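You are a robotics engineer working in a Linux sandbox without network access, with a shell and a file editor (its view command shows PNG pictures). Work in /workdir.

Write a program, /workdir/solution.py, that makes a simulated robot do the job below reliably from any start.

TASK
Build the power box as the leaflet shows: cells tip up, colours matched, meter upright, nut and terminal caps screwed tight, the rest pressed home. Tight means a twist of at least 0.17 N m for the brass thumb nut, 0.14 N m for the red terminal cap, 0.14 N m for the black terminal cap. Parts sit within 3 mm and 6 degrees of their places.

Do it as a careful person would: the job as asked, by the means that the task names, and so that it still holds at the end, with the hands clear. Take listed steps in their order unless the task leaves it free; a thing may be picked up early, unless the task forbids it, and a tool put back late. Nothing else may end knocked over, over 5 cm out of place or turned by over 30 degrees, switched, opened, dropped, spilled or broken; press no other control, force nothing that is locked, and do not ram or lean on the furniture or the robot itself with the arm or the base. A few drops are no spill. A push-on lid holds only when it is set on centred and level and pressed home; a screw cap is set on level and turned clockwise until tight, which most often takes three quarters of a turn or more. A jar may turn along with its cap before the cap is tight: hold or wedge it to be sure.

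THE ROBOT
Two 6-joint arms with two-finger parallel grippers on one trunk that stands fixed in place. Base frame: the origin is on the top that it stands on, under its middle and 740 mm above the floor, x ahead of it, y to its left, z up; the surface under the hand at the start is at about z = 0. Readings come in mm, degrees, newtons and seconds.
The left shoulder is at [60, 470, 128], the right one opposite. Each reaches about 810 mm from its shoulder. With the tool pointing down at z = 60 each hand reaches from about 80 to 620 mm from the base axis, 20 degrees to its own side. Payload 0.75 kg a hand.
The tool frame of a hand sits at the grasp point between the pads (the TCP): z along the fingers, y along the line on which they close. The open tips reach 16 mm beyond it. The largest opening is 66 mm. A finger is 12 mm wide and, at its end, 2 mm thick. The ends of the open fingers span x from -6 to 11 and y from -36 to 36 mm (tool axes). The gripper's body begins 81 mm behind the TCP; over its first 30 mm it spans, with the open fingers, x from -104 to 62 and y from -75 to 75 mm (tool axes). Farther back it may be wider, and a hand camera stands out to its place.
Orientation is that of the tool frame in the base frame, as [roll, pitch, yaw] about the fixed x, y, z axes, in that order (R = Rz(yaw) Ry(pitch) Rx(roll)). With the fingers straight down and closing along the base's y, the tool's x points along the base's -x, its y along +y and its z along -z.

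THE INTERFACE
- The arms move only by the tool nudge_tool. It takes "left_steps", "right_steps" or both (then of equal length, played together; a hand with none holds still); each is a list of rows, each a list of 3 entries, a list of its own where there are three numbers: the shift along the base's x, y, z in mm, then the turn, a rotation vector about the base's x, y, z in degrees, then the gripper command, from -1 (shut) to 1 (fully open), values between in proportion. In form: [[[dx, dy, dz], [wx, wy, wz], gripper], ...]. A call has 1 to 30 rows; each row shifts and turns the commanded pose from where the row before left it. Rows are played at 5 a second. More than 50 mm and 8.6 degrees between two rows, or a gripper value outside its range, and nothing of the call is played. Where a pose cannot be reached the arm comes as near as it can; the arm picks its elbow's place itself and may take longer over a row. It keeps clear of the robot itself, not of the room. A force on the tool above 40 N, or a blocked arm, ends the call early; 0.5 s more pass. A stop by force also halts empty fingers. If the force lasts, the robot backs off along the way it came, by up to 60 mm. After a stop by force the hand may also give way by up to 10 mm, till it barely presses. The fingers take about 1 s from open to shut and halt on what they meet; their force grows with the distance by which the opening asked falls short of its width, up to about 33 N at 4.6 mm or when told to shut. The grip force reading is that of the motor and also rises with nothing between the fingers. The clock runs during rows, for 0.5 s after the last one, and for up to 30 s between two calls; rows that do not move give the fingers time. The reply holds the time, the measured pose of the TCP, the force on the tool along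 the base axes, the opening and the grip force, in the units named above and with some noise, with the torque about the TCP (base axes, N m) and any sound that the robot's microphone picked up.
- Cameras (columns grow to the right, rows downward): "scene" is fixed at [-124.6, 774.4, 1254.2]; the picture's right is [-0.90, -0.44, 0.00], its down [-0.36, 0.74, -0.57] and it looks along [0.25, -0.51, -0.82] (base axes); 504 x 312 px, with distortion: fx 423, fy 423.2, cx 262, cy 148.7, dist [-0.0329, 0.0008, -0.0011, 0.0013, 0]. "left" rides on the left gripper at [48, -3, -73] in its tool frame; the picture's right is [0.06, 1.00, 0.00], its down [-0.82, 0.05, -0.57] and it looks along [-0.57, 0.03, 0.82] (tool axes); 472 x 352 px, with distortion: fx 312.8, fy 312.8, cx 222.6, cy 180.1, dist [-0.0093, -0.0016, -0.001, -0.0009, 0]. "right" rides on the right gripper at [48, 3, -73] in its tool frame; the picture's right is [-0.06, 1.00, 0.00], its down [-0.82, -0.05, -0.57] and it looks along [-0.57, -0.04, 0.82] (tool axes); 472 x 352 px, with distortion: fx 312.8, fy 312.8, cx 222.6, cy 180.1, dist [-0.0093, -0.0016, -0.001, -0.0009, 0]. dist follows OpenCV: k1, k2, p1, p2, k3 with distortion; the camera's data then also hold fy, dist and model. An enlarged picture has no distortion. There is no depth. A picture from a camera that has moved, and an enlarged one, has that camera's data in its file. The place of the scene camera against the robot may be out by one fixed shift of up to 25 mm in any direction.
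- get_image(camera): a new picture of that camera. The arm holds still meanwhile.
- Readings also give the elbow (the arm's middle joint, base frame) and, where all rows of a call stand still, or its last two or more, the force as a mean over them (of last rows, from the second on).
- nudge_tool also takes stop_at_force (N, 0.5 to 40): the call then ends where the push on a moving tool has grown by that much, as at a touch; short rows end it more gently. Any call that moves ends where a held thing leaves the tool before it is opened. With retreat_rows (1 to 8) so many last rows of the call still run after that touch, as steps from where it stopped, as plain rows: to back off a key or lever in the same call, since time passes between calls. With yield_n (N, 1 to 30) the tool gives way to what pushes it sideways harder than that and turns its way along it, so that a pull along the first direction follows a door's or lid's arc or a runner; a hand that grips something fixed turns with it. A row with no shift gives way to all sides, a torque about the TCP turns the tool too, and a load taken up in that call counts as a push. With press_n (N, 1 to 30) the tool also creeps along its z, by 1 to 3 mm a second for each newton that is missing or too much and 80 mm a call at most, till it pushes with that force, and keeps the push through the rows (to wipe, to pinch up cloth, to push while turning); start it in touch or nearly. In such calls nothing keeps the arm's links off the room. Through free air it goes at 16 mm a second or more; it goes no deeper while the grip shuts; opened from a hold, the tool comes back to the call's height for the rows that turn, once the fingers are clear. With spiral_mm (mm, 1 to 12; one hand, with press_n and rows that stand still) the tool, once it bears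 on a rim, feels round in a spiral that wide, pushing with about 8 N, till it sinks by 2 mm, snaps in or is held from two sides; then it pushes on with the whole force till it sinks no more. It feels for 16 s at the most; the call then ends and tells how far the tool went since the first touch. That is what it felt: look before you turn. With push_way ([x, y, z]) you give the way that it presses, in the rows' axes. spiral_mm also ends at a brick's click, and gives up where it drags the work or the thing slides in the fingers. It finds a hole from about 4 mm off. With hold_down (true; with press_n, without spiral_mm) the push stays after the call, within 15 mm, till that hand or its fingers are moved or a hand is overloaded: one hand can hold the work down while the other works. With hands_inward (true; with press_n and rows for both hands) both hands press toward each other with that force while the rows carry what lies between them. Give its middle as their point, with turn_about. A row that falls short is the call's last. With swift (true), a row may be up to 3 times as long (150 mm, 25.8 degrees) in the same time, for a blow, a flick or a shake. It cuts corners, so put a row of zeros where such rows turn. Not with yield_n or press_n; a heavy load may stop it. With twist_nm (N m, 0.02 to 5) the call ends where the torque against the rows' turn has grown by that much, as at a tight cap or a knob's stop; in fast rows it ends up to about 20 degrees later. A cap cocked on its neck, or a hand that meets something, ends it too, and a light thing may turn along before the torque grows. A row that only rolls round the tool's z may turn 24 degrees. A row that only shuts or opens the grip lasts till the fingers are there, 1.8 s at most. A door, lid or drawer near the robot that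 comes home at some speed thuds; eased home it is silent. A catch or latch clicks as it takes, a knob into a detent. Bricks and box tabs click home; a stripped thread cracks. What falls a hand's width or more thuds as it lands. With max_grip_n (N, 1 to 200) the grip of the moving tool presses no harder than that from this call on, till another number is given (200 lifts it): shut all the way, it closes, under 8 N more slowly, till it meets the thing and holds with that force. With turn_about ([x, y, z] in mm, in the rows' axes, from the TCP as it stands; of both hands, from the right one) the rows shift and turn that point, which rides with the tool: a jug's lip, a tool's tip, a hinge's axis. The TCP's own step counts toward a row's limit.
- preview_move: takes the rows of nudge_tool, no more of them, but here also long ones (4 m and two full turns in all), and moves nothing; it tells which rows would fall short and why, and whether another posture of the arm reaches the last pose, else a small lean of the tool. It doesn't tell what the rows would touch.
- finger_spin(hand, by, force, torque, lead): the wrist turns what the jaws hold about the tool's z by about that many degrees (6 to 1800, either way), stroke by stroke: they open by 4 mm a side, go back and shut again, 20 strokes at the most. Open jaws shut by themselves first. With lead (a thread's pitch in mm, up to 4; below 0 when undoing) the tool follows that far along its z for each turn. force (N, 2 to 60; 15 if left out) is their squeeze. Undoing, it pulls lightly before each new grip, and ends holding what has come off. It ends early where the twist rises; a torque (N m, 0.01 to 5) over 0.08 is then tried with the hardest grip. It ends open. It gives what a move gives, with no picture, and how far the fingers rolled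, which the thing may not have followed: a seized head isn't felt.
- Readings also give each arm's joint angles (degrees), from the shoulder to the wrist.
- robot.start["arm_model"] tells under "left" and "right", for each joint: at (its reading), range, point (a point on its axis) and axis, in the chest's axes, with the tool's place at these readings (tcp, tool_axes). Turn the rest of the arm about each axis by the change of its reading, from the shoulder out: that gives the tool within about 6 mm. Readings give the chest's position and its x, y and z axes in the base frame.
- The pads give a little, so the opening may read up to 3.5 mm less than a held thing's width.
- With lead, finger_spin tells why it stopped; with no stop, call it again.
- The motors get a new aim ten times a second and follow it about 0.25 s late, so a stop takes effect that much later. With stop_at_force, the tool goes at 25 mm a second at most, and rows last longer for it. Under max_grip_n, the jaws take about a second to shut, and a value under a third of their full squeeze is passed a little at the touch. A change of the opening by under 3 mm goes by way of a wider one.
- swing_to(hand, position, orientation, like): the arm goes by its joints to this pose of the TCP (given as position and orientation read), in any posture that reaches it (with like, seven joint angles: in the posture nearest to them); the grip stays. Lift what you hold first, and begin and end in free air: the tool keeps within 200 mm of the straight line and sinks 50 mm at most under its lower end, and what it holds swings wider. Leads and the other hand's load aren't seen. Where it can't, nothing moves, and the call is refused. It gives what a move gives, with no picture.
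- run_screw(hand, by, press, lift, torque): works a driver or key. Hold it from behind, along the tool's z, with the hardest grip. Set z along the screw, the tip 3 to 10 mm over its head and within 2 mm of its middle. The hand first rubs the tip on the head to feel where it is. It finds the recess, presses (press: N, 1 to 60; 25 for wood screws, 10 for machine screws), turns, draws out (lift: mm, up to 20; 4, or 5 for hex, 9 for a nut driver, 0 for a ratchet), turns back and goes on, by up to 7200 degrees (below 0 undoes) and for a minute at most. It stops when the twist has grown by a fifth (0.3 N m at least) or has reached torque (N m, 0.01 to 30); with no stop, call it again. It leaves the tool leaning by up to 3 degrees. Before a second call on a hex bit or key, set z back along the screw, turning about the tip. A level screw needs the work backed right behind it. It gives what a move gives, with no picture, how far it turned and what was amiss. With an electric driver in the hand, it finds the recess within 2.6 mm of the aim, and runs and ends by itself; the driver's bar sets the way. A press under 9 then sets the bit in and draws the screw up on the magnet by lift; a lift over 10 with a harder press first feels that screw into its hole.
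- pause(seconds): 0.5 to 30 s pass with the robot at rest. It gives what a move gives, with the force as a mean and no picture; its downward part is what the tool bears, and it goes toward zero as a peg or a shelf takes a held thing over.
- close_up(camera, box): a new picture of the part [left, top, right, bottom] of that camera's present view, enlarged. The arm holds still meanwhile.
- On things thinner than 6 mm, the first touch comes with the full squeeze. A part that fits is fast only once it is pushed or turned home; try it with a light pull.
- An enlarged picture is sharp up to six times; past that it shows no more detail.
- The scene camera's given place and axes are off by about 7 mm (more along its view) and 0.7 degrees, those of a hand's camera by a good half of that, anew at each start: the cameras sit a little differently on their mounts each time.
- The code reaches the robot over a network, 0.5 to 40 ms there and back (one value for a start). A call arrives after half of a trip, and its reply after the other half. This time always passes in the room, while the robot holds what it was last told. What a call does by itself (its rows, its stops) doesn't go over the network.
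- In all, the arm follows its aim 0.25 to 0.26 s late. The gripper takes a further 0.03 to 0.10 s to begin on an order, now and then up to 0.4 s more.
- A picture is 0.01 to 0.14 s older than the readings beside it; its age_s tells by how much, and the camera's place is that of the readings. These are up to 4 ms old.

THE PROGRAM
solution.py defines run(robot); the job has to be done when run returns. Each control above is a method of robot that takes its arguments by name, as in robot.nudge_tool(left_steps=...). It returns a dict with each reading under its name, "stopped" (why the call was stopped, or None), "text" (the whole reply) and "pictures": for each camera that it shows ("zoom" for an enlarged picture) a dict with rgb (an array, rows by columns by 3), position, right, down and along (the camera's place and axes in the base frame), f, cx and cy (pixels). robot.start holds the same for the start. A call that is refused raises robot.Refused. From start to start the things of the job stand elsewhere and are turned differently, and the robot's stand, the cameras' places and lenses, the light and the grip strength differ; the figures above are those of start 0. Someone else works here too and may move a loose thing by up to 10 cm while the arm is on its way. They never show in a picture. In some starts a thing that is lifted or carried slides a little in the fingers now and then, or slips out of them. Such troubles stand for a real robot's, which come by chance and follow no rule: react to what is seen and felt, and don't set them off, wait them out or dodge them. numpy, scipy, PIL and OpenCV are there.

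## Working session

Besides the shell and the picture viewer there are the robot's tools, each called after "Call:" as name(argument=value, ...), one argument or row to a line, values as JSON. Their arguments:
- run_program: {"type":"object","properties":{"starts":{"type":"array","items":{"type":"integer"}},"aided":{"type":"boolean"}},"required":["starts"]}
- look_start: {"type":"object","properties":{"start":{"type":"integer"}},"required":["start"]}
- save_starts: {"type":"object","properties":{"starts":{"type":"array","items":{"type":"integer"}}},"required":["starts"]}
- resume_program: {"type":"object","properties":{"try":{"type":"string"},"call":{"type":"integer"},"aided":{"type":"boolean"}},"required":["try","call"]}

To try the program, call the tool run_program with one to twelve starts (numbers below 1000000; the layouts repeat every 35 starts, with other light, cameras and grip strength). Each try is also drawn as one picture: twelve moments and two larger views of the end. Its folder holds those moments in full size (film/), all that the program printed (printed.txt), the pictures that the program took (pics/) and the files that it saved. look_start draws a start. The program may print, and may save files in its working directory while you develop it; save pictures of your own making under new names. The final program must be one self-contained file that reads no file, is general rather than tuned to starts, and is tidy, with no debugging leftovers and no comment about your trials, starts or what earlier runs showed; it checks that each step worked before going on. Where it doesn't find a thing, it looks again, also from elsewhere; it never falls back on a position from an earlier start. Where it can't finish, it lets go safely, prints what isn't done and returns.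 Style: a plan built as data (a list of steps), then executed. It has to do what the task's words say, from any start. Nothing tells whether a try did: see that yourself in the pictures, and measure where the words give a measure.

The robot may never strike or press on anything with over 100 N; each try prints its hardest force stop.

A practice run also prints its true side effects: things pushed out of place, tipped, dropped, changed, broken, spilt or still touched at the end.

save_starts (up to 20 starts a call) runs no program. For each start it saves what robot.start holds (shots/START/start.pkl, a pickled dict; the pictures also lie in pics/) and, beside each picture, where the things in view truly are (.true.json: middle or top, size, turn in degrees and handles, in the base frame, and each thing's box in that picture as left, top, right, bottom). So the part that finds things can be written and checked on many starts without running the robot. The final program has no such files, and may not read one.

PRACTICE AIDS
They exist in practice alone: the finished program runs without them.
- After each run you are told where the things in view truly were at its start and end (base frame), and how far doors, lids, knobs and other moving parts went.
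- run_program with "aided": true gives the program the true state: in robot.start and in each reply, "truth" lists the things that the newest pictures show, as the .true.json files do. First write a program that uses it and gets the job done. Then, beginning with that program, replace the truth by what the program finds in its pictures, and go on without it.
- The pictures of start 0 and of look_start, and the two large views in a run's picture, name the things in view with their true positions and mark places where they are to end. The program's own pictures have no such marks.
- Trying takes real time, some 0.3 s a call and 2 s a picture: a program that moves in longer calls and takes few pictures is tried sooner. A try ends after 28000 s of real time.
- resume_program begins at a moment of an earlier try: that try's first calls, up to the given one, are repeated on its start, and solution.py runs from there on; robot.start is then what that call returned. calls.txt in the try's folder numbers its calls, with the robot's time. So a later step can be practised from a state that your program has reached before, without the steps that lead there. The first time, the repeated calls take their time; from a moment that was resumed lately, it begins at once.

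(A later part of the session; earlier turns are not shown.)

Call:
run_program(
  starts=[400,401,402,403,404,405,406,407,408,409,410,411],
)

```text
start 400: the program ran to its end; ended at 1263 s after 1081 calls; force stops 0; side effects: none; picture: runs/048_start400/film.png
truly, at the start (base frame, mm): power box base middle [334.0, 25.0, 53.0], turned 87.0 degrees; battery cell middle [232.0, 82.0, 33.0], turned 37.0 degrees; battery cell middle [331.0, 424.0, 33.0], turned -171.0 degrees; battery cell middle [154.0, 138.0, 33.0], turned 147.0 degrees; battery cell middle [371.0, 460.0, 33.0], turned -164.0 degrees; battery cell middle [178.0, 279.0, 33.0], turned 72.0 degrees; battery cell middle [131.0, 331.0, 33.0], turned 171.0 degrees; contact plate middle [194.0, -67.0, 14.0], turned -109.0 degrees; brass thumb nut middle [267.0, -151.0, 8.0], turned -131.0 degrees; red fuse middle [221.0, 386.0, 17.0], turned 129.0 degrees; blue fuse middle [566.0, 345.0, 17.0], turned 36.0 degrees; yellow fuse middle [455.0, 137.0, 17.0], turned 106.0 degrees; relay middle [190.0, 29.0, 18.0], turned -75.0 degrees; relay middle [450.0, -71.0, 18.0], turned -41.0 degrees; finned charger middle [269.0, 196.0, 13.0], turned 88.0 degrees; power box hood middle [403.0, -208.0, 68.0], turned -94.0 degrees
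truly, at the end (base frame, mm): power box base middle [333.0, 22.0, 53.0], turned 87.0 degrees; battery cell middle [303.0, -27.0, 52.0], turned -176.0 degrees; battery cell middle [304.0, -1.0, 52.0], turned 142.0 degrees; battery cell middle [301.0, -53.0, 52.0], turned 63.0 degrees; yellow fuse middle [362.0, 68.0, 38.0], turned 86.0 degrees; relay middle [307.0, 35.0, 40.0], turned -93.0 degrees; relay middle [309.0, 67.0, 40.0], turned 87.0 degrees; finned charger middle [338.0, 102.0, 49.0], turned -93.0 degrees; power box hood middle [333.0, 22.0, 80.0], turned 87.0 degrees; volt meter middle [309.0, 98.0, 115.0], turned 86.0 degrees; charging outlet middle [365.0, 94.0, 115.0], turned -94.0 degrees; switch knob middle [335.0, 58.0, 125.0], turned -119.0 degrees; red terminal cap middle [358.0, -49.0, 129.0], turned -94.0 degrees; black terminal cap middle [299.0, -46.0, 129.0], turned 51.0 degrees; charcoal cartridge middle [355.0, 525.0, 22.0], turned -90.0 degrees; funnel lid middle [450.0, 475.0, 14.0], turned -90.0 degrees
The power box is built.

start 401: the program ran to its end; ended at 1157 s after 1219 calls; force stops 0; side effects: none; picture: runs/048_start401/film.png
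truly, at the start (base frame, mm): power box base middle [345.0, -16.0, 53.0], turned 84.0 degrees; battery cell middle [381.0, 127.0, 33.0], turned -99.0 degrees; battery cell middle [155.0, 70.0, 33.0], turned -21.0 degrees; battery cell middle [165.0, 238.0, 33.0], turned -164.0 degrees; battery cell middle [194.0, 365.0, 33.0], turned 122.0 degrees; battery cell middle [310.0, 378.0, 33.0], turned -103.0 degrees; contact plate middle [238.0, -216.0, 14.0], turned -91.0 degrees; brass thumb nut middle [269.0, -479.0, 8.0], turned 48.0 degrees; red fuse middle [149.0, 140.0, 17.0], turned -42.0 degrees; blue fuse middle [476.0, 194.0, 17.0], turned -153.0 degrees; yellow fuse middle [369.0, 209.0, 22.0], turned -68.0 degrees; relay middle [184.0, 313.0, 18.0], turned 112.0 degrees; relay middle [231.0, 79.0, 18.0], turned -149.0 degrees; finned charger middle [477.0, 85.0, 8.0], turned -172.0 degrees; power box hood middle [519.0, -324.0, 68.0], turned 23.0 degrees; volt meter middle [147.0, -300.0, 13.0], turned -38.0 degrees
truly, at the end (base frame, mm): power box base middle [345.0, -16.0, 53.0], turned 84.0 degrees; battery cell middle [364.0, -96.0, 53.0], turned -59.0 degrees; battery cell middle [311.0, -90.0, 53.0], turned -164.0 degrees; battery cell middle [366.0, -69.0, 53.0], turned -79.0 degrees; battery cell middle [370.0, -44.0, 53.0], turned -21.0 degrees; battery cell middle [313.0, -64.0, 53.0], turned -121.0 degrees; contact plate middle [339.0, -67.0, 89.0], turned -96.0 degrees; brass thumb nut middle [269.0, -479.0, 8.0], turned 48.0 degrees; red fuse middle [149.0, 140.0, 17.0], turned -42.0 degrees; blue fuse middle [476.0, 194.0, 17.0], turned -153.0 degrees; yellow fuse middle [369.0, 209.0, 22.0], turned -68.0 degrees; relay middle [184.0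, 313.0, 18.0], turned 112.0 degrees; relay middle [231.0, 79.0, 18.0], turned -149.0 degrees; finned charger middle [477.0, 85.0, 8.0], turned -172.0 degrees; power box hood middle [519.0, -324.0, 68.0], turned 23.0 degrees; volt meter middle [147.0, -300.0, 13.0], turned -38.0 degrees
Stopped: no plate was found. Not done: plate, nut, red fuse, blue fuse, yellow fuse, relay, relay, charger, hood, knob, outlet, meter, red cap, black cap, the last press on the hood

start 402: the program ran to its end; ended at 1247 s after 1001 calls; force stops 0; side effects: none; picture: runs/048_start402/film.png
truly, at the start (base frame, mm): power box base middle [348.0, -18.0, 53.0], turned -89.0 degrees; battery cell middle [153.0, 66.0, 33.0], turned -34.0 degrees; battery cell middle [184.0, 228.0, 33.0], turned -165.0 degrees; battery cell middle [217.0, 127.0, 9.0], turned 128.0 degrees; battery cell middle [159.0, 319.0, 33.0], turned 26.0 degrees; battery cell middle [267.0, 402.0, 33.0], turned 78.0 degrees; battery cell middle [462.0, -35.0, 33.0], turned -88.0 degrees; contact plate middle [272.0, -214.0, 14.0], turned -99.0 degrees; brass thumb nut middle [62.0, -180.0, 8.0], turned 13.0 degrees; blue fuse middle [163.0, 178.0, 17.0], turned -46.0 degrees; relay middle [466.0, 66.0, 18.0], turned 64.0 degrees; relay middle [204.0, 351.0, 18.0], turned -46.0 degrees; finned charger middle [176.0, -30.0, 8.0], turned 91.0 degrees; power box hood middle [552.0, -338.0, 68.0], turned -38.0 degrees; volt meter middle [460.0, -86.0, 13.0], turned 46.0 degrees; charging outlet middle [96.0, -294.0, 13.0], turned 123.0 degrees
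truly, at the end (base frame, mm): power box base middle [347.0, -17.0, 53.0], turned -89.0 degrees; battery cell middle [320.0, 7.0, 52.0], turned -44.0 degrees; battery cell middle [374.0, 8.0, 52.0], turned -21.0 degrees; relay middle [374.0, -60.0, 40.0], turned 1.0 degrees; power box hood middle [347.0, -17.0, 80.0], turned -89.0 degrees; volt meter middle [376.0, -91.0, 115.0], turned -90.0 degrees; charging outlet middle [320.0, -92.0, 115.0], turned 91.0 degrees; switch knob middle [348.0, -53.0, 125.0], turned -137.0 degrees; red terminal cap middle [316.0, 52.0, 129.0], turned 172.0 degrees; black terminal cap middle [376.0, 53.0, 129.0], turned 71.0 degrees; charcoal cartridge middle [355.0, 475.0, 22.0], turned -90.0 degrees; funnel lid middle [450.0, 425.0, 14.0], turned -90.0 degrees; gravel cartridge middle [260.0, 475.0, 22.0], turned -90.0 degrees; thumb nut middle [455.0, 505.0, 8.0], turned -90.0 degrees; sand cartridge middle [355.0, 565.0, 22.0], turned -90.0 degrees; thumb nut middle [455.0, 570.0, 8.0], turned -90.0 degrees
The power box is built.

start 403: the program ran to its end; ended at 1302 s after 1062 calls; force stops 0; side effects: none; picture: runs/048_start403/film.png
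truly, at the start (base frame, mm): power box base middle [340.0, -18.0, 53.0], turned -91.0 degrees; battery cell middle [114.0, -14.0, 33.0], turned 152.0 degrees; battery cell middle [257.0, 385.0, 9.0], turned -2.0 degrees; battery cell middle [464.0, 220.0, 33.0], turned 98.0 degrees; battery cell middle [339.0, 245.0, 38.0], turned -104.0 degrees; battery cell middle [133.0, 37.0, 33.0], turned -92.0 degrees; battery cell middle [330.0, 136.0, 33.0], turned 19.0 degrees; contact plate middle [263.0, -204.0, 14.0], turned -93.0 degrees; brass thumb nut middle [178.0, -174.0, 8.0], turned 124.0 degrees; red fuse middle [105.0, 80.0, 17.0], turned 1.0 degrees; blue fuse middle [497.0, 250.0, 17.0], turned -171.0 degrees; relay middle [565.0, 282.0, 18.0], turned 103.0 degrees; relay middle [202.0, 213.0, 18.0], turned -69.0 degrees; finned charger middle [333.0, 355.0, 8.0], turned -90.0 degrees; power box hood middle [469.0, -337.0, 68.0], turned 97.0 degrees; volt meter middle [345.0, -339.0, 13.0], turned -133.0 degrees
truly, at the end (base frame, mm): power box base middle [339.0, -17.0, 53.0], turned -90.0 degrees; battery cell middle [312.0, 60.0, 52.0], turned 34.0 degrees; battery cell middle [366.0, 8.0, 52.0], turned -176.0 degrees; battery cell middle [366.0, 34.0, 52.0], turned 68.0 degrees; blue fuse middle [312.0, -44.0, 38.0], turned 89.0 degrees; relay middle [365.0, -29.0, 40.0], turned -90.0 degrees; finned charger middle [339.0, -97.0, 49.0], turned 90.0 degrees; power box hood middle [339.0, -17.0, 80.0], turned -90.0 degrees; volt meter middle [367.0, -92.0, 115.0], turned -91.0 degrees; charging outlet middle [311.0, -91.0, 115.0], turned 90.0 degrees; switch knob middle [339.0, -53.0, 125.0], turned -130.0 degrees; red terminal cap middle [309.0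, 53.0, 129.0], turned -170.0 degrees; black terminal cap middle [369.0, 52.0, 129.0], turned -91.0 degrees; charcoal cartridge middle [355.0, 475.0, 22.0], turned -90.0 degrees; funnel lid middle [450.0, 425.0, 14.0], turned -90.0 degrees; gravel cartridge middle [260.0, 475.0, 22.0], turned -90.0 degrees
The power box is built.

start 404: the program ran to its end; ended at 1470 s after 1207 calls; force stops 0; side effects: none; picture: runs/048_start404/film.png
truly, at the start (base frame, mm): power box base middle [332.0, -1.0, 53.0], turned -87.0 degrees; battery cell middle [270.0, 190.0, 38.0], turned -77.0 degrees; battery cell middle [425.0, 98.0, 33.0], turned -112.0 degrees; battery cell middle [481.0, 153.0, 33.0], turned 10.0 degrees; battery cell middle [111.0, 75.0, 33.0], turned 139.0 degrees; battery cell middle [574.0, 284.0, 33.0], turned 17.0 degrees; battery cell middle [425.0, 49.0, 33.0], turned -6.0 degrees; contact plate middle [129.0, -99.0, 14.0], turned -81.0 degrees; brass thumb nut middle [319.0, -245.0, 8.0], turned 120.0 degrees; red fuse middle [160.0, 103.0, 17.0], turned 41.0 degrees; blue fuse middle [228.0, 123.0, 17.0], turned 107.0 degrees; yellow fuse middle [464.0, 103.0, 17.0], turned 7.0 degrees; relay middle [200.0, 43.0, 18.0], turned 67.0 degrees; relay middle [389.0, 386.0, 18.0], turned -168.0 degrees; finned charger middle [444.0, -148.0, 8.0], turned 178.0 degrees; power box hood middle [496.0, -351.0, 68.0], turned 102.0 degrees
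truly, at the end (base frame, mm): power box base middle [324.0, 0.0, 53.0], turned -89.0 degrees; battery cell middle [297.0, 24.0, 52.0], turned -93.0 degrees; battery cell middle [350.0, 26.0, 52.0], turned -171.0 degrees; battery cell middle [350.0, 78.0, 52.0], turned 105.0 degrees; battery cell middle [297.0, 50.0, 52.0], turned 32.0 degrees; battery cell middle [296.0, 77.0, 52.0], turned 106.0 degrees; red fuse middle [297.0, -7.0, 38.0], turned 91.0 degrees; blue fuse middle [297.0, -28.0, 38.0], turned 91.0 degrees; yellow fuse middle [298.0, -49.0, 38.0], turned -89.0 degrees; finned charger middle [326.0, -80.0, 49.0], turned -89.0 degrees; power box hood middle [324.0, 0.0, 80.0], turned -89.0 degrees; volt meter middle [354.0, -74.0, 115.0], turned -90.0 degrees; charging outlet middle [298.0, -75.0, 115.0], turned 91.0 degrees; switch knob middle [325.0, -36.0, 125.0], turned -100.0 degrees; red terminal cap middle [293.0, 69.0, 129.0], turned -88.0 degrees; black terminal cap middle [353.0, 70.0, 129.0], turned 22.0 degrees
The power box is built.

start 405: the program ran to its end; ended at 1676 s after 1297 calls; force stops 3, the hardest at 40 N; side effects: none; picture: runs/048_start405/film.png
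truly, at the start (base frame, mm): power box base middle [266.0, 21.0, 53.0], turned -38.0 degrees; battery cell middle [386.0, 368.0, 9.0], turned -178.0 degrees; battery cell middle [289.0, 366.0, 9.0], turned -165.0 degrees; battery cell middle [371.0, 408.0, 9.0], turned 122.0 degrees; battery cell middle [450.0, 182.0, 33.0], turned 78.0 degrees; battery cell middle [194.0, 299.0, 33.0], turned 159.0 degrees; battery cell middle [450.0, 132.0, 33.0], turned -28.0 degrees; contact plate middle [337.0, -226.0, 14.0], turned -63.0 degrees; brass thumb nut middle [457.0, -111.0, 8.0], turned -26.0 degrees; red fuse middle [404.0, 210.0, 22.0], turned 155.0 degrees; blue fuse middle [193.0, 371.0, 17.0], turned 127.0 degrees; relay middle [480.0, 261.0, 13.0], turned 124.0 degrees; relay middle [121.0, 249.0, 18.0], turned -113.0 degrees; finned charger middle [345.0, 222.0, 33.0], turned -137.0 degrees; power box hood middle [503.0, -302.0, 68.0], turned 1.0 degrees; volt meter middle [473.0, -416.0, 13.0], turned -4.0 degrees
truly, at the end (base frame, mm): power box base middle [266.0, 22.0, 53.0], turned -38.0 degrees; battery cell middle [263.0, 58.0, 52.0], turned -86.0 degrees; battery cell middle [210.0, 32.0, 52.0], turned 5.0 degrees; battery cell middle [222.0, 91.0, 52.0], turned 51.0 degrees; contact plate middle [226.0, 54.0, 89.0], turned 142.0 degrees; brass thumb nut middle [226.0, 53.0, 100.0], turned -65.0 degrees; red fuse middle [255.0, -3.0, 38.0], turned 142.0 degrees; finned charger middle [329.0, -27.0, 49.0], turned 142.0 degrees; power box hood middle [266.0, 22.0, 80.0], turned -38.0 degrees; volt meter middle [341.0, -2.0, 115.0], turned -37.0 degrees; charging outlet middle [307.0, -46.0, 115.0], turned -39.0 degrees; switch knob middle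 [294.0, -1.0, 125.0], turned -12.0 degrees; red terminal cap middle [193.0, 42.0, 129.0], turned 131.0 degrees; black terminal cap middle [230.0, 89.0, 129.0], turned -113.0 degrees; charcoal cartridge middle [356.0, 479.0, 22.0], turned -89.0 degrees; funnel lid middle [450.0, 425.0, 14.0], turned -90.0 degrees
The power box is built.

start 406: the program ran to its end; ended at 1226 s after 1000 calls; force stops 0; side effects: none; picture: runs/048_start406/film.png
truly, at the start (base frame, mm): power box base middle [371.0, 20.0, 53.0], turned -96.0 degrees; battery cell middle [182.0, 129.0, 33.0], turned 152.0 degrees; battery cell middle [512.0, 293.0, 33.0], turned -61.0 degrees; battery cell middle [570.0, 327.0, 33.0], turned 143.0 degrees; battery cell middle [270.0, 393.0, 33.0], turned -20.0 degrees; battery cell middle [121.0, 135.0, 33.0], turned -44.0 degrees; battery cell middle [252.0, 159.0, 38.0], turned 42.0 degrees; contact plate middle [313.0, -170.0, 14.0], turned -66.0 degrees; brass thumb nut middle [455.0, -138.0, 8.0], turned 161.0 degrees; red fuse middle [191.0, 220.0, 17.0], turned -45.0 degrees; blue fuse middle [85.0, -15.0, 17.0], turned -134.0 degrees; yellow fuse middle [265.0, 3.0, 17.0], turned -80.0 degrees; relay middle [165.0, 269.0, 18.0], turned 107.0 degrees; relay middle [478.0, 229.0, 13.0], turned -71.0 degrees; finned charger middle [186.0, 14.0, 8.0], turned -54.0 degrees; power box hood middle [387.0, -314.0, 68.0], turned -4.0 degrees
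truly, at the end (base frame, mm): power box base middle [371.0, 21.0, 53.0], turned -96.0 degrees; battery cell middle [349.0, 75.0, 52.0], turned 163.0 degrees; battery cell middle [352.0, 100.0, 52.0], turned -91.0 degrees; battery cell middle [347.0, 48.0, 52.0], turned 34.0 degrees; contact plate middle [376.0, 71.0, 89.0], turned 85.0 degrees; red fuse middle [344.0, 18.0, 38.0], turned -96.0 degrees; blue fuse middle [342.0, -3.0, 38.0], turned 85.0 degrees; yellow fuse middle [339.0, -24.0, 38.0], turned -96.0 degrees; relay middle [393.0, -26.0, 40.0], turned -6.0 degrees; finned charger middle [363.0, -59.0, 49.0], turned -96.0 degrees; power box hood middle [371.0, 21.0, 80.0], turned -96.0 degrees; volt meter middle [391.0, -56.0, 115.0], turned -97.0 degrees; charging outlet middle [335.0, -50.0, 115.0], turned 84.0 degrees; switch knob middle [367.0, -15.0, 125.0], turned -133.0 degrees; red terminal cap middle [349.0, 94.0, 129.0], turned -140.0 degrees; black terminal cap middle [409.0, 87.0, 129.0], turned -58.0 degrees
The power box is built.

start 407: the program ran to its end; ended at 1226 s after 1049 calls; force stops 0; side effects: none; picture: runs/048_start407/film.png
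truly, at the start (base frame, mm): power box base middle [382.0, -15.0, 53.0], turned -91.0 degrees; battery cell middle [531.0, 271.0, 33.0], turned 106.0 degrees; battery cell middle [572.0, 305.0, 33.0], turned 158.0 degrees; battery cell middle [450.0, 360.0, 33.0], turned -177.0 degrees; battery cell middle [470.0, 168.0, 33.0], turned 64.0 degrees; battery cell middle [88.0, 298.0, 33.0], turned 109.0 degrees; contact plate middle [276.0, -190.0, 14.0], turned -120.0 degrees; brass thumb nut middle [297.0, -439.0, 8.0], turned -7.0 degrees; blue fuse middle [334.0, 126.0, 17.0], turned -32.0 degrees; yellow fuse middle [480.0, 75.0, 17.0], turned -58.0 degrees; relay middle [61.0, 115.0, 18.0], turned 54.0 degrees; relay middle [175.0, 221.0, 18.0], turned 16.0 degrees; finned charger middle [203.0, 82.0, 8.0], turned 21.0 degrees; power box hood middle [457.0, -345.0, 68.0], turned -12.0 degrees; volt meter middle [463.0, -162.0, 13.0], turned 100.0 degrees; charging outlet middle [187.0, -57.0, 13.0], turned 2.0 degrees
truly, at the end (base frame, mm): power box base middle [378.0, -8.0, 53.0], turned -90.0 degrees; battery cell middle [405.0, 69.0, 52.0], turned 57.0 degrees; battery cell middle [351.0, 43.0, 52.0], turned 152.0 degrees; battery cell middle [405.0, 43.0, 52.0], turned 107.0 degrees; blue fuse middle [350.0, -35.0, 38.0], turned -90.0 degrees; yellow fuse middle [350.0, -56.0, 39.0], turned -90.0 degrees; power box hood middle [378.0, -8.0, 80.0], turned -90.0 degrees; volt meter middle [406.0, -83.0, 115.0], turned -91.0 degrees; charging outlet middle [350.0, -82.0, 115.0], turned -90.0 degrees; switch knob middle [378.0, -44.0, 125.0], turned 165.0 degrees; red terminal cap middle [348.0, 62.0, 129.0], turned -47.0 degrees; black terminal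 cap middle [408.0, 61.0, 129.0], turned 168.0 degrees; charcoal cartridge middle [355.0, 475.0, 22.0], turned -90.0 degrees; funnel lid middle [450.0, 425.0, 14.0], turned -90.0 degrees; gravel cartridge middle [260.0, 475.0, 22.0], turned -90.0 degrees; thumb nut middle [455.0, 505.0, 8.0], turned -90.0 degrees
The power box is built.

start 408: the program ran to its end; ended at 1101 s after 984 calls; force stops 0; side effects: none; picture: runs/048_start408/film.png
truly, at the start (base frame, mm): power box base middle [327.0, -23.0, 53.0], turned -173.0 degrees; battery cell middle [426.0, 207.0, 38.0], turned -50.0 degrees; battery cell middle [382.0, 407.0, 33.0], turned 20.0 degrees; battery cell middle [187.0, 288.0, 33.0], turned 19.0 degrees; battery cell middle [277.0, 286.0, 38.0], turned -162.0 degrees; battery cell middle [353.0, 196.0, 38.0], turned 162.0 degrees; battery cell middle [320.0, 381.0, 33.0], turned 65.0 degrees; contact plate middle [248.0, -233.0, 14.0], turned -104.0 degrees; brass thumb nut middle [410.0, -195.0, 8.0], turned 147.0 degrees; red fuse middle [97.0, 212.0, 17.0], turned 69.0 degrees; blue fuse middle [415.0, 120.0, 17.0], turned -105.0 degrees; yellow fuse middle [168.0, 193.0, 17.0], turned 18.0 degrees; relay middle [479.0, -53.0, 18.0], turned 90.0 degrees; relay middle [289.0, 87.0, 18.0], turned -150.0 degrees; finned charger middle [104.0, 282.0, 8.0], turned -16.0 degrees; power box hood middle [535.0, -333.0, 68.0], turned -102.0 degrees
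truly, at the end (base frame, mm): power box base middle [281.0, -23.0, 53.0], turned -172.0 degrees; battery cell middle [302.0, 6.0, 52.0], turned -84.0 degrees; battery cell middle [310.0, -46.0, 52.0], turned 158.0 degrees; brass thumb nut middle [331.0, -16.0, 100.0], turned 160.0 degrees; blue fuse middle [250.0, 0.0, 38.0], turned 8.0 degrees; relay middle [241.0, -55.0, 40.0], turned 98.0 degrees; relay middle [273.0, -51.0, 40.0], turned -82.0 degrees; finned charger middle [202.0, -33.0, 49.0], turned -172.0 degrees; power box hood middle [281.0, -23.0, 80.0], turned -172.0 degrees; volt meter middle [211.0, -61.0, 115.0], turned -172.0 degrees; charging outlet middle [204.0, -6.0, 115.0], turned 8.0 degrees; switch knob middle [245.0, -28.0, 125.0], turned -128.0 degrees; red terminal cap middle [346.0, 16.0, 129.0], turned 171.0 degrees; black terminal cap middle [354.0, -43.0, 129.0], turned -45.0 degrees; charcoal cartridge middle [355.0, 475.0, 22.0], turned -90.0 degrees; funnel lid middle [450.0, 425.0, 14.0], turned -90.0 degrees
The power box is built.

start 409: the program ran to its end; ended at 1194 s after 998 calls; force stops 0; side effects: none; picture: runs/048_start409/film.png
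truly, at the start (base frame, mm): power box base middle [340.0, 33.0, 53.0], turned -95.0 degrees; battery cell middle [189.0, 455.0, 33.0], turned -9.0 degrees; battery cell middle [471.0, 191.0, 33.0], turned 82.0 degrees; battery cell middle [341.0, 457.0, 33.0], turned 176.0 degrees; battery cell middle [440.0, 61.0, 33.0], turned -50.0 degrees; battery cell middle [480.0, 312.0, 33.0], turned 17.0 degrees; battery cell middle [434.0, 359.0, 38.0], turned 94.0 degrees; contact plate middle [296.0, -145.0, 14.0], turned -126.0 degrees; brass thumb nut middle [215.0, -229.0, 8.0], turned -29.0 degrees; red fuse middle [469.0, 141.0, 17.0], turned 60.0 degrees; blue fuse middle [376.0, 170.0, 17.0], turned 88.0 degrees; yellow fuse middle [248.0, 340.0, 22.0], turned -107.0 degrees; relay middle [174.0, 38.0, 18.0], turned -98.0 degrees; relay middle [129.0, 266.0, 18.0], turned 166.0 degrees; finned charger middle [195.0, 171.0, 8.0], turned 0.0 degrees; power box hood middle [500.0, -311.0, 68.0], turned -19.0 degrees
truly, at the end (base frame, mm): power box base middle [339.0, 34.0, 53.0], turned -95.0 degrees; battery cell middle [319.0, 113.0, 52.0], turned 63.0 degrees; battery cell middle [373.0, 108.0, 52.0], turned -42.0 degrees; contact plate middle [343.0, 84.0, 89.0], turned 85.0 degrees; red fuse middle [311.0, 30.0, 38.0], turned 85.0 degrees; blue fuse middle [310.0, 9.0, 38.0], turned 85.0 degrees; power box hood middle [339.0, 34.0, 80.0], turned -95.0 degrees; volt meter middle [361.0, -42.0, 115.0], turned -95.0 degrees; charging outlet middle [305.0, -38.0, 115.0], turned 85.0 degrees; switch knob middle [336.0, -2.0, 125.0], turned 155.0 degrees; red terminal cap middle [315.0, 106.0, 129.0], turned -110.0 degrees; black terminal cap middle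 [375.0, 101.0, 129.0], turned 77.0 degrees; charcoal cartridge middle [355.0, 525.0, 22.0], turned -90.0 degrees; funnel lid middle [450.0, 475.0, 14.0], turned -90.0 degrees; gravel cartridge middle [260.0, 525.0, 22.0], turned -90.0 degrees; parts holder middle [343.0, 291.0, 10.0], turned -90.0 degrees
The power box is built.

start 410: the program ran to its end; ended at 1242 s after 1049 calls; force stops 0; side effects: none; picture: runs/048_start410/film.png
truly, at the start (base frame, mm): power box base middle [355.0, 35.0, 53.0], turned -89.0 degrees; battery cell middle [121.0, 354.0, 33.0], turned 72.0 degrees; battery cell middle [203.0, 67.0, 33.0], turned 23.0 degrees; battery cell middle [118.0, 292.0, 33.0], turned -64.0 degrees; battery cell middle [486.0, 302.0, 33.0], turned -165.0 degrees; battery cell middle [474.0, 245.0, 33.0], turned -96.0 degrees; battery cell middle [406.0, 398.0, 33.0], turned -40.0 degrees; contact plate middle [281.0, -149.0, 14.0], turned -106.0 degrees; brass thumb nut middle [428.0, -106.0, 8.0], turned -8.0 degrees; red fuse middle [241.0, 142.0, 17.0], turned -120.0 degrees; blue fuse middle [325.0, 255.0, 22.0], turned -67.0 degrees; yellow fuse middle [480.0, 92.0, 17.0], turned 1.0 degrees; relay middle [259.0, 34.0, 18.0], turned -15.0 degrees; relay middle [153.0, 162.0, 18.0], turned -128.0 degrees; finned charger middle [278.0, 440.0, 8.0], turned -147.0 degrees; power box hood middle [417.0, -256.0, 68.0], turned -85.0 degrees
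truly, at the end (base frame, mm): power box base middle [354.0, 37.0, 53.0], turned -89.0 degrees; battery cell middle [325.0, 114.0, 52.0], turned -137.0 degrees; battery cell middle [380.0, 63.0, 52.0], turned -147.0 degrees; brass thumb nut middle [353.0, 88.0, 100.0], turned 77.0 degrees; blue fuse middle [327.0, 10.0, 38.0], turned -89.0 degrees; yellow fuse middle [327.0, -11.0, 38.0], turned -89.0 degrees; power box hood middle [354.0, 37.0, 80.0], turned -89.0 degrees; volt meter middle [383.0, -37.0, 115.0], turned -92.0 degrees; charging outlet middle [327.0, -37.0, 115.0], turned -88.0 degrees; switch knob middle [354.0, 1.0, 125.0], turned 106.0 degrees; red terminal cap middle [323.0, 106.0, 129.0], turned -73.0 degrees; black terminal cap middle [383.0, 108.0, 129.0], turned 64.0 degrees; charcoal cartridge middle [355.0, 525.0, 22.0], turned -90.0 degrees; funnel lid middle [450.0, 475.0, 14.0], turned -90.0 degrees; gravel cartridge middle [260.0, 525.0, 22.0], turned -90.0 degrees; parts holder middle [342.0, 292.0, 10.0], turned -90.0 degrees
The power box is built.

start 411: the program ran to its end; ended at 1552 s after 1335 calls; force stops 0; side effects: none; picture: runs/048_start411/film.png
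truly, at the start (base frame, mm): power box base middle [342.0, -34.0, 53.0], turned -158.0 degrees; battery cell middle [553.0, 268.0, 33.0], turned -56.0 degrees; battery cell middle [130.0, 365.0, 33.0], turned -2.0 degrees; battery cell middle [473.0, 273.0, 9.0], turned -90.0 degrees; battery cell middle [383.0, 103.0, 33.0], turned 118.0 degrees; battery cell middle [104.0, -53.0, 33.0], turned 141.0 degrees; battery cell middle [180.0, 21.0, 33.0], turned -33.0 degrees; contact plate middle [284.0, -251.0, 14.0], turned -114.0 degrees; brass thumb nut middle [204.0, -193.0, 8.0], turned 17.0 degrees; red fuse middle [146.0, 114.0, 17.0], turned 52.0 degrees; blue fuse middle [134.0, 257.0, 17.0], turned 174.0 degrees; yellow fuse middle [129.0, 65.0, 17.0], turned -63.0 degrees; relay middle [322.0, 389.0, 18.0], turned 172.0 degrees; relay middle [485.0, 151.0, 13.0], turned -75.0 degrees; finned charger middle [211.0, 209.0, 8.0], turned 145.0 degrees; power box hood middle [423.0, -263.0, 68.0], turned -85.0 degrees
truly, at the end (base frame, mm): power box base middle [300.0, -38.0, 53.0], turned -158.0 degrees; battery cell middle [361.0, 16.0, 52.0], turned 30.0 degrees; battery cell middle [313.0, -4.0, 52.0], turned -177.0 degrees; battery cell middle [338.0, 6.0, 52.0], turned 103.0 degrees; relay middle [269.0, -79.0, 40.0], turned -68.0 degrees; finned charger middle [226.0, -67.0, 49.0], turned 22.0 degrees; power box hood middle [300.0, -38.0, 80.0], turned -158.0 degrees; volt meter middle [242.0, -92.0, 115.0], turned -157.0 degrees; charging outlet middle [221.0, -40.0, 115.0], turned -158.0 degrees; switch knob middle [267.0, -52.0, 125.0], turned -34.0 degrees; red terminal cap middle [354.0, 16.0, 129.0], turned 3.0 degrees; black terminal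 cap middle [376.0, -40.0, 129.0], turned -59.0 degrees; charcoal cartridge middle [355.0, 475.0, 22.0], turned -90.0 degrees; funnel lid middle [450.0, 425.0, 14.0], turned -90.0 degrees; gravel cartridge middle [260.0, 475.0, 22.0], turned -90.0 degrees; thumb nut middle [455.0, 505.0, 8.0], turned -90.0 degrees
The power box is built.
```

```bash
cd /workdir && ls && diff solution.py bak/final_048.py && echo same && ls runs | tail -15 && wc -l src/* && cat runs/048_start401/printed.txt | tail -20
```

```text
__pycache__
audit.py
bak
base.pkl
build.sh
cal11.pkl
cal11.py
calib.py
ch.py
ch2.py
clut.py
clut2.py
det.py
det2.py
detrep.py
detshow.py
dev.py
dims.py
drift.py
ends
ent.py
fake.py
far.py
fin.py
final.sh
fric.py
kc.py
kc2.py
kin.pkl
km.py
lg
maps.py
mk.sh
mont.py
mp.py
names.py
near.py
pics
plot.py
pushes
pv.py
py
rng
routes.py
runs
scr.py
sg.py
sg2.py
sg3.py
shots
solution.py
src
st
start0
stats.py
stitch.py
stu.py
sub.py
sv.py
taps
tp.py
tr.py
trk.py
trk2.py
tw.py
v.py
same
046_start312
046_start314
047_start311
048_start400
048_start401
048_start402
048_start403
048_start404
048_start405
048_start406
048_start407
048_start408
048_start409
048_start410
048_start411
   138 src/a_geom.py
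   134 src/b_shape.py
    58 src/c_jaws.py
    57 src/c_parts.py
   307 src/d_vision.py
     6 src/doc.py
   294 src/e_arm.py
    71 src/f_calib.py
   102 src/g_kinds.py
   134 src/h_bench.py
    14 src/head.py
   124 src/i_route.py
   235 src/j_find.py
   279 src/k_scout.py
    37 src/kin0.py
   653 src/l_skills.py
    38 src/m_plan.py
   128 src/old_geom.py
    25 src/x_debug.py
    54 src/x_simple.py
    92 src/x_truth.py
  2980 total
Stopped: no plate was found. Not done: plate, nut, red fuse, blue fuse, yellow fuse, relay, relay, charger, hood, knob, outlet, meter, red cap, black cap, the last press on the hood
```

```bash
cd /workdir && ls runs/048_start401 && ls runs/048_start401/pics | wc -l && ls runs/048_start401/pics | head -20 && head -50 runs/048_start401/calls.txt | cut -c1-200 && cat pv.py
```

```text
calls.txt
film
film.png
pics
printed.txt
solution.py
1732
000_left.json
000_left.png
000_right.json
000_right.png
000_scene.json
000_scene.png
005_zoom.json
005_zoom.png
008_zoom.json
008_zoom.png
009_zoom.json
009_zoom.png
011_zoom.json
011_zoom.png
013_zoom.json
013_zoom.png
014_zoom.json
014_zoom.png
017_zoom.json
017_zoom.png
1 3.4 s nudge_tool
2 6.6 s nudge_tool
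3 10.1 s nudge_tool
4 10.1 s close_up
5 13.5 s nudge_tool
6 13.5 s close_up
7 13.6 s close_up
8 15.9 s nudge_tool
9 16.0 s close_up
10 18.0 s nudge_tool
11 18.0 s close_up
12 18.1 s close_up
13 20.4 s nudge_tool
14 20.4 s close_up
15 20.5 s close_up
16 24.5 s nudge_tool
17 24.5 s close_up
18 24.6 s close_up
19 27.3 s nudge_tool
20 27.3 s close_up
21 27.4 s close_up
22 32.2 s nudge_tool
23 35.8 s nudge_tool
24 35.8 s close_up
25 35.9 s close_up
26 38.1 s nudge_tool
27 38.1 s close_up
28 39.2 s nudge_tool
29 39.3 s close_up
30 39.3 s close_up
31 41.7 s nudge_tool
32 41.7 s close_up
33 41.8 s close_up
34 45.1 s nudge_tool
35 45.1 s close_up
36 45.2 s close_up
37 48.2 s nudge_tool
38 48.2 s close_up
39 48.3 s close_up
40 54.4 s nudge_tool
41 54.4 s close_up
42 54.6 s close_up
43 55.5 s close_up
44 57.6 s close_up
45 58.4 s close_up
46 58.6 s close_up
47 59.3 s close_up
48 59.6 s close_up
49 60.1 s close_up
50 61.0 s close_up
# pv.py RUN t0 t1 [cols] : montage of a final run's pictures
import sys,glob,json,cv2,numpy as np,os
run=sys.argv[1].replace('_','_start');t0,t1=float(sys.argv[2]),float(sys.argv[3]);cols=int(sys.argv[4]) if len(sys.argv)>4 else 5
L=[l.split() for l in open(f'runs/{run}/calls.txt')]
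P=[l for l in L if l[3] in('close_up','get_image')]
F=sorted(glob.glob(f'runs/{run}/pics/*.png'),key=lambda f:int(os.path.basename(f).split('_')[0]))
F=F[len(F)-len(P):]
ims=[]
W=1500//cols
for l,f in zip(P,F):
    if t0<=float(l[1])<=t1:
        im=cv2.imread(f);h,w=im.shape[:2];s=min(W/w,W*.75/h);im=cv2.resize(im,None,fx=s,fy=s,interpolation=cv2.INTER_AREA);c=np.zeros((int(W*.75)+1,W,3),np.uint8);c[:im.shape[0],:im.shape[1]]=im
        j=json.load(open(f[:-3]+'json'))
        cv2.putText(c,f'{l[0]} {l[1]}s',(3,14),0,.5,(0,255,255),1);ims.append(c);print(l[0],l[1],os.path.basename(f),np.round(j['position']))
while len(ims)%cols: ims.append(ims[0]*0)
cv2.imwrite('/tmp/a.png',np.vstack([np.hstack(ims[i:i+cols]) for i in range(0,len(ims),cols)]))
```

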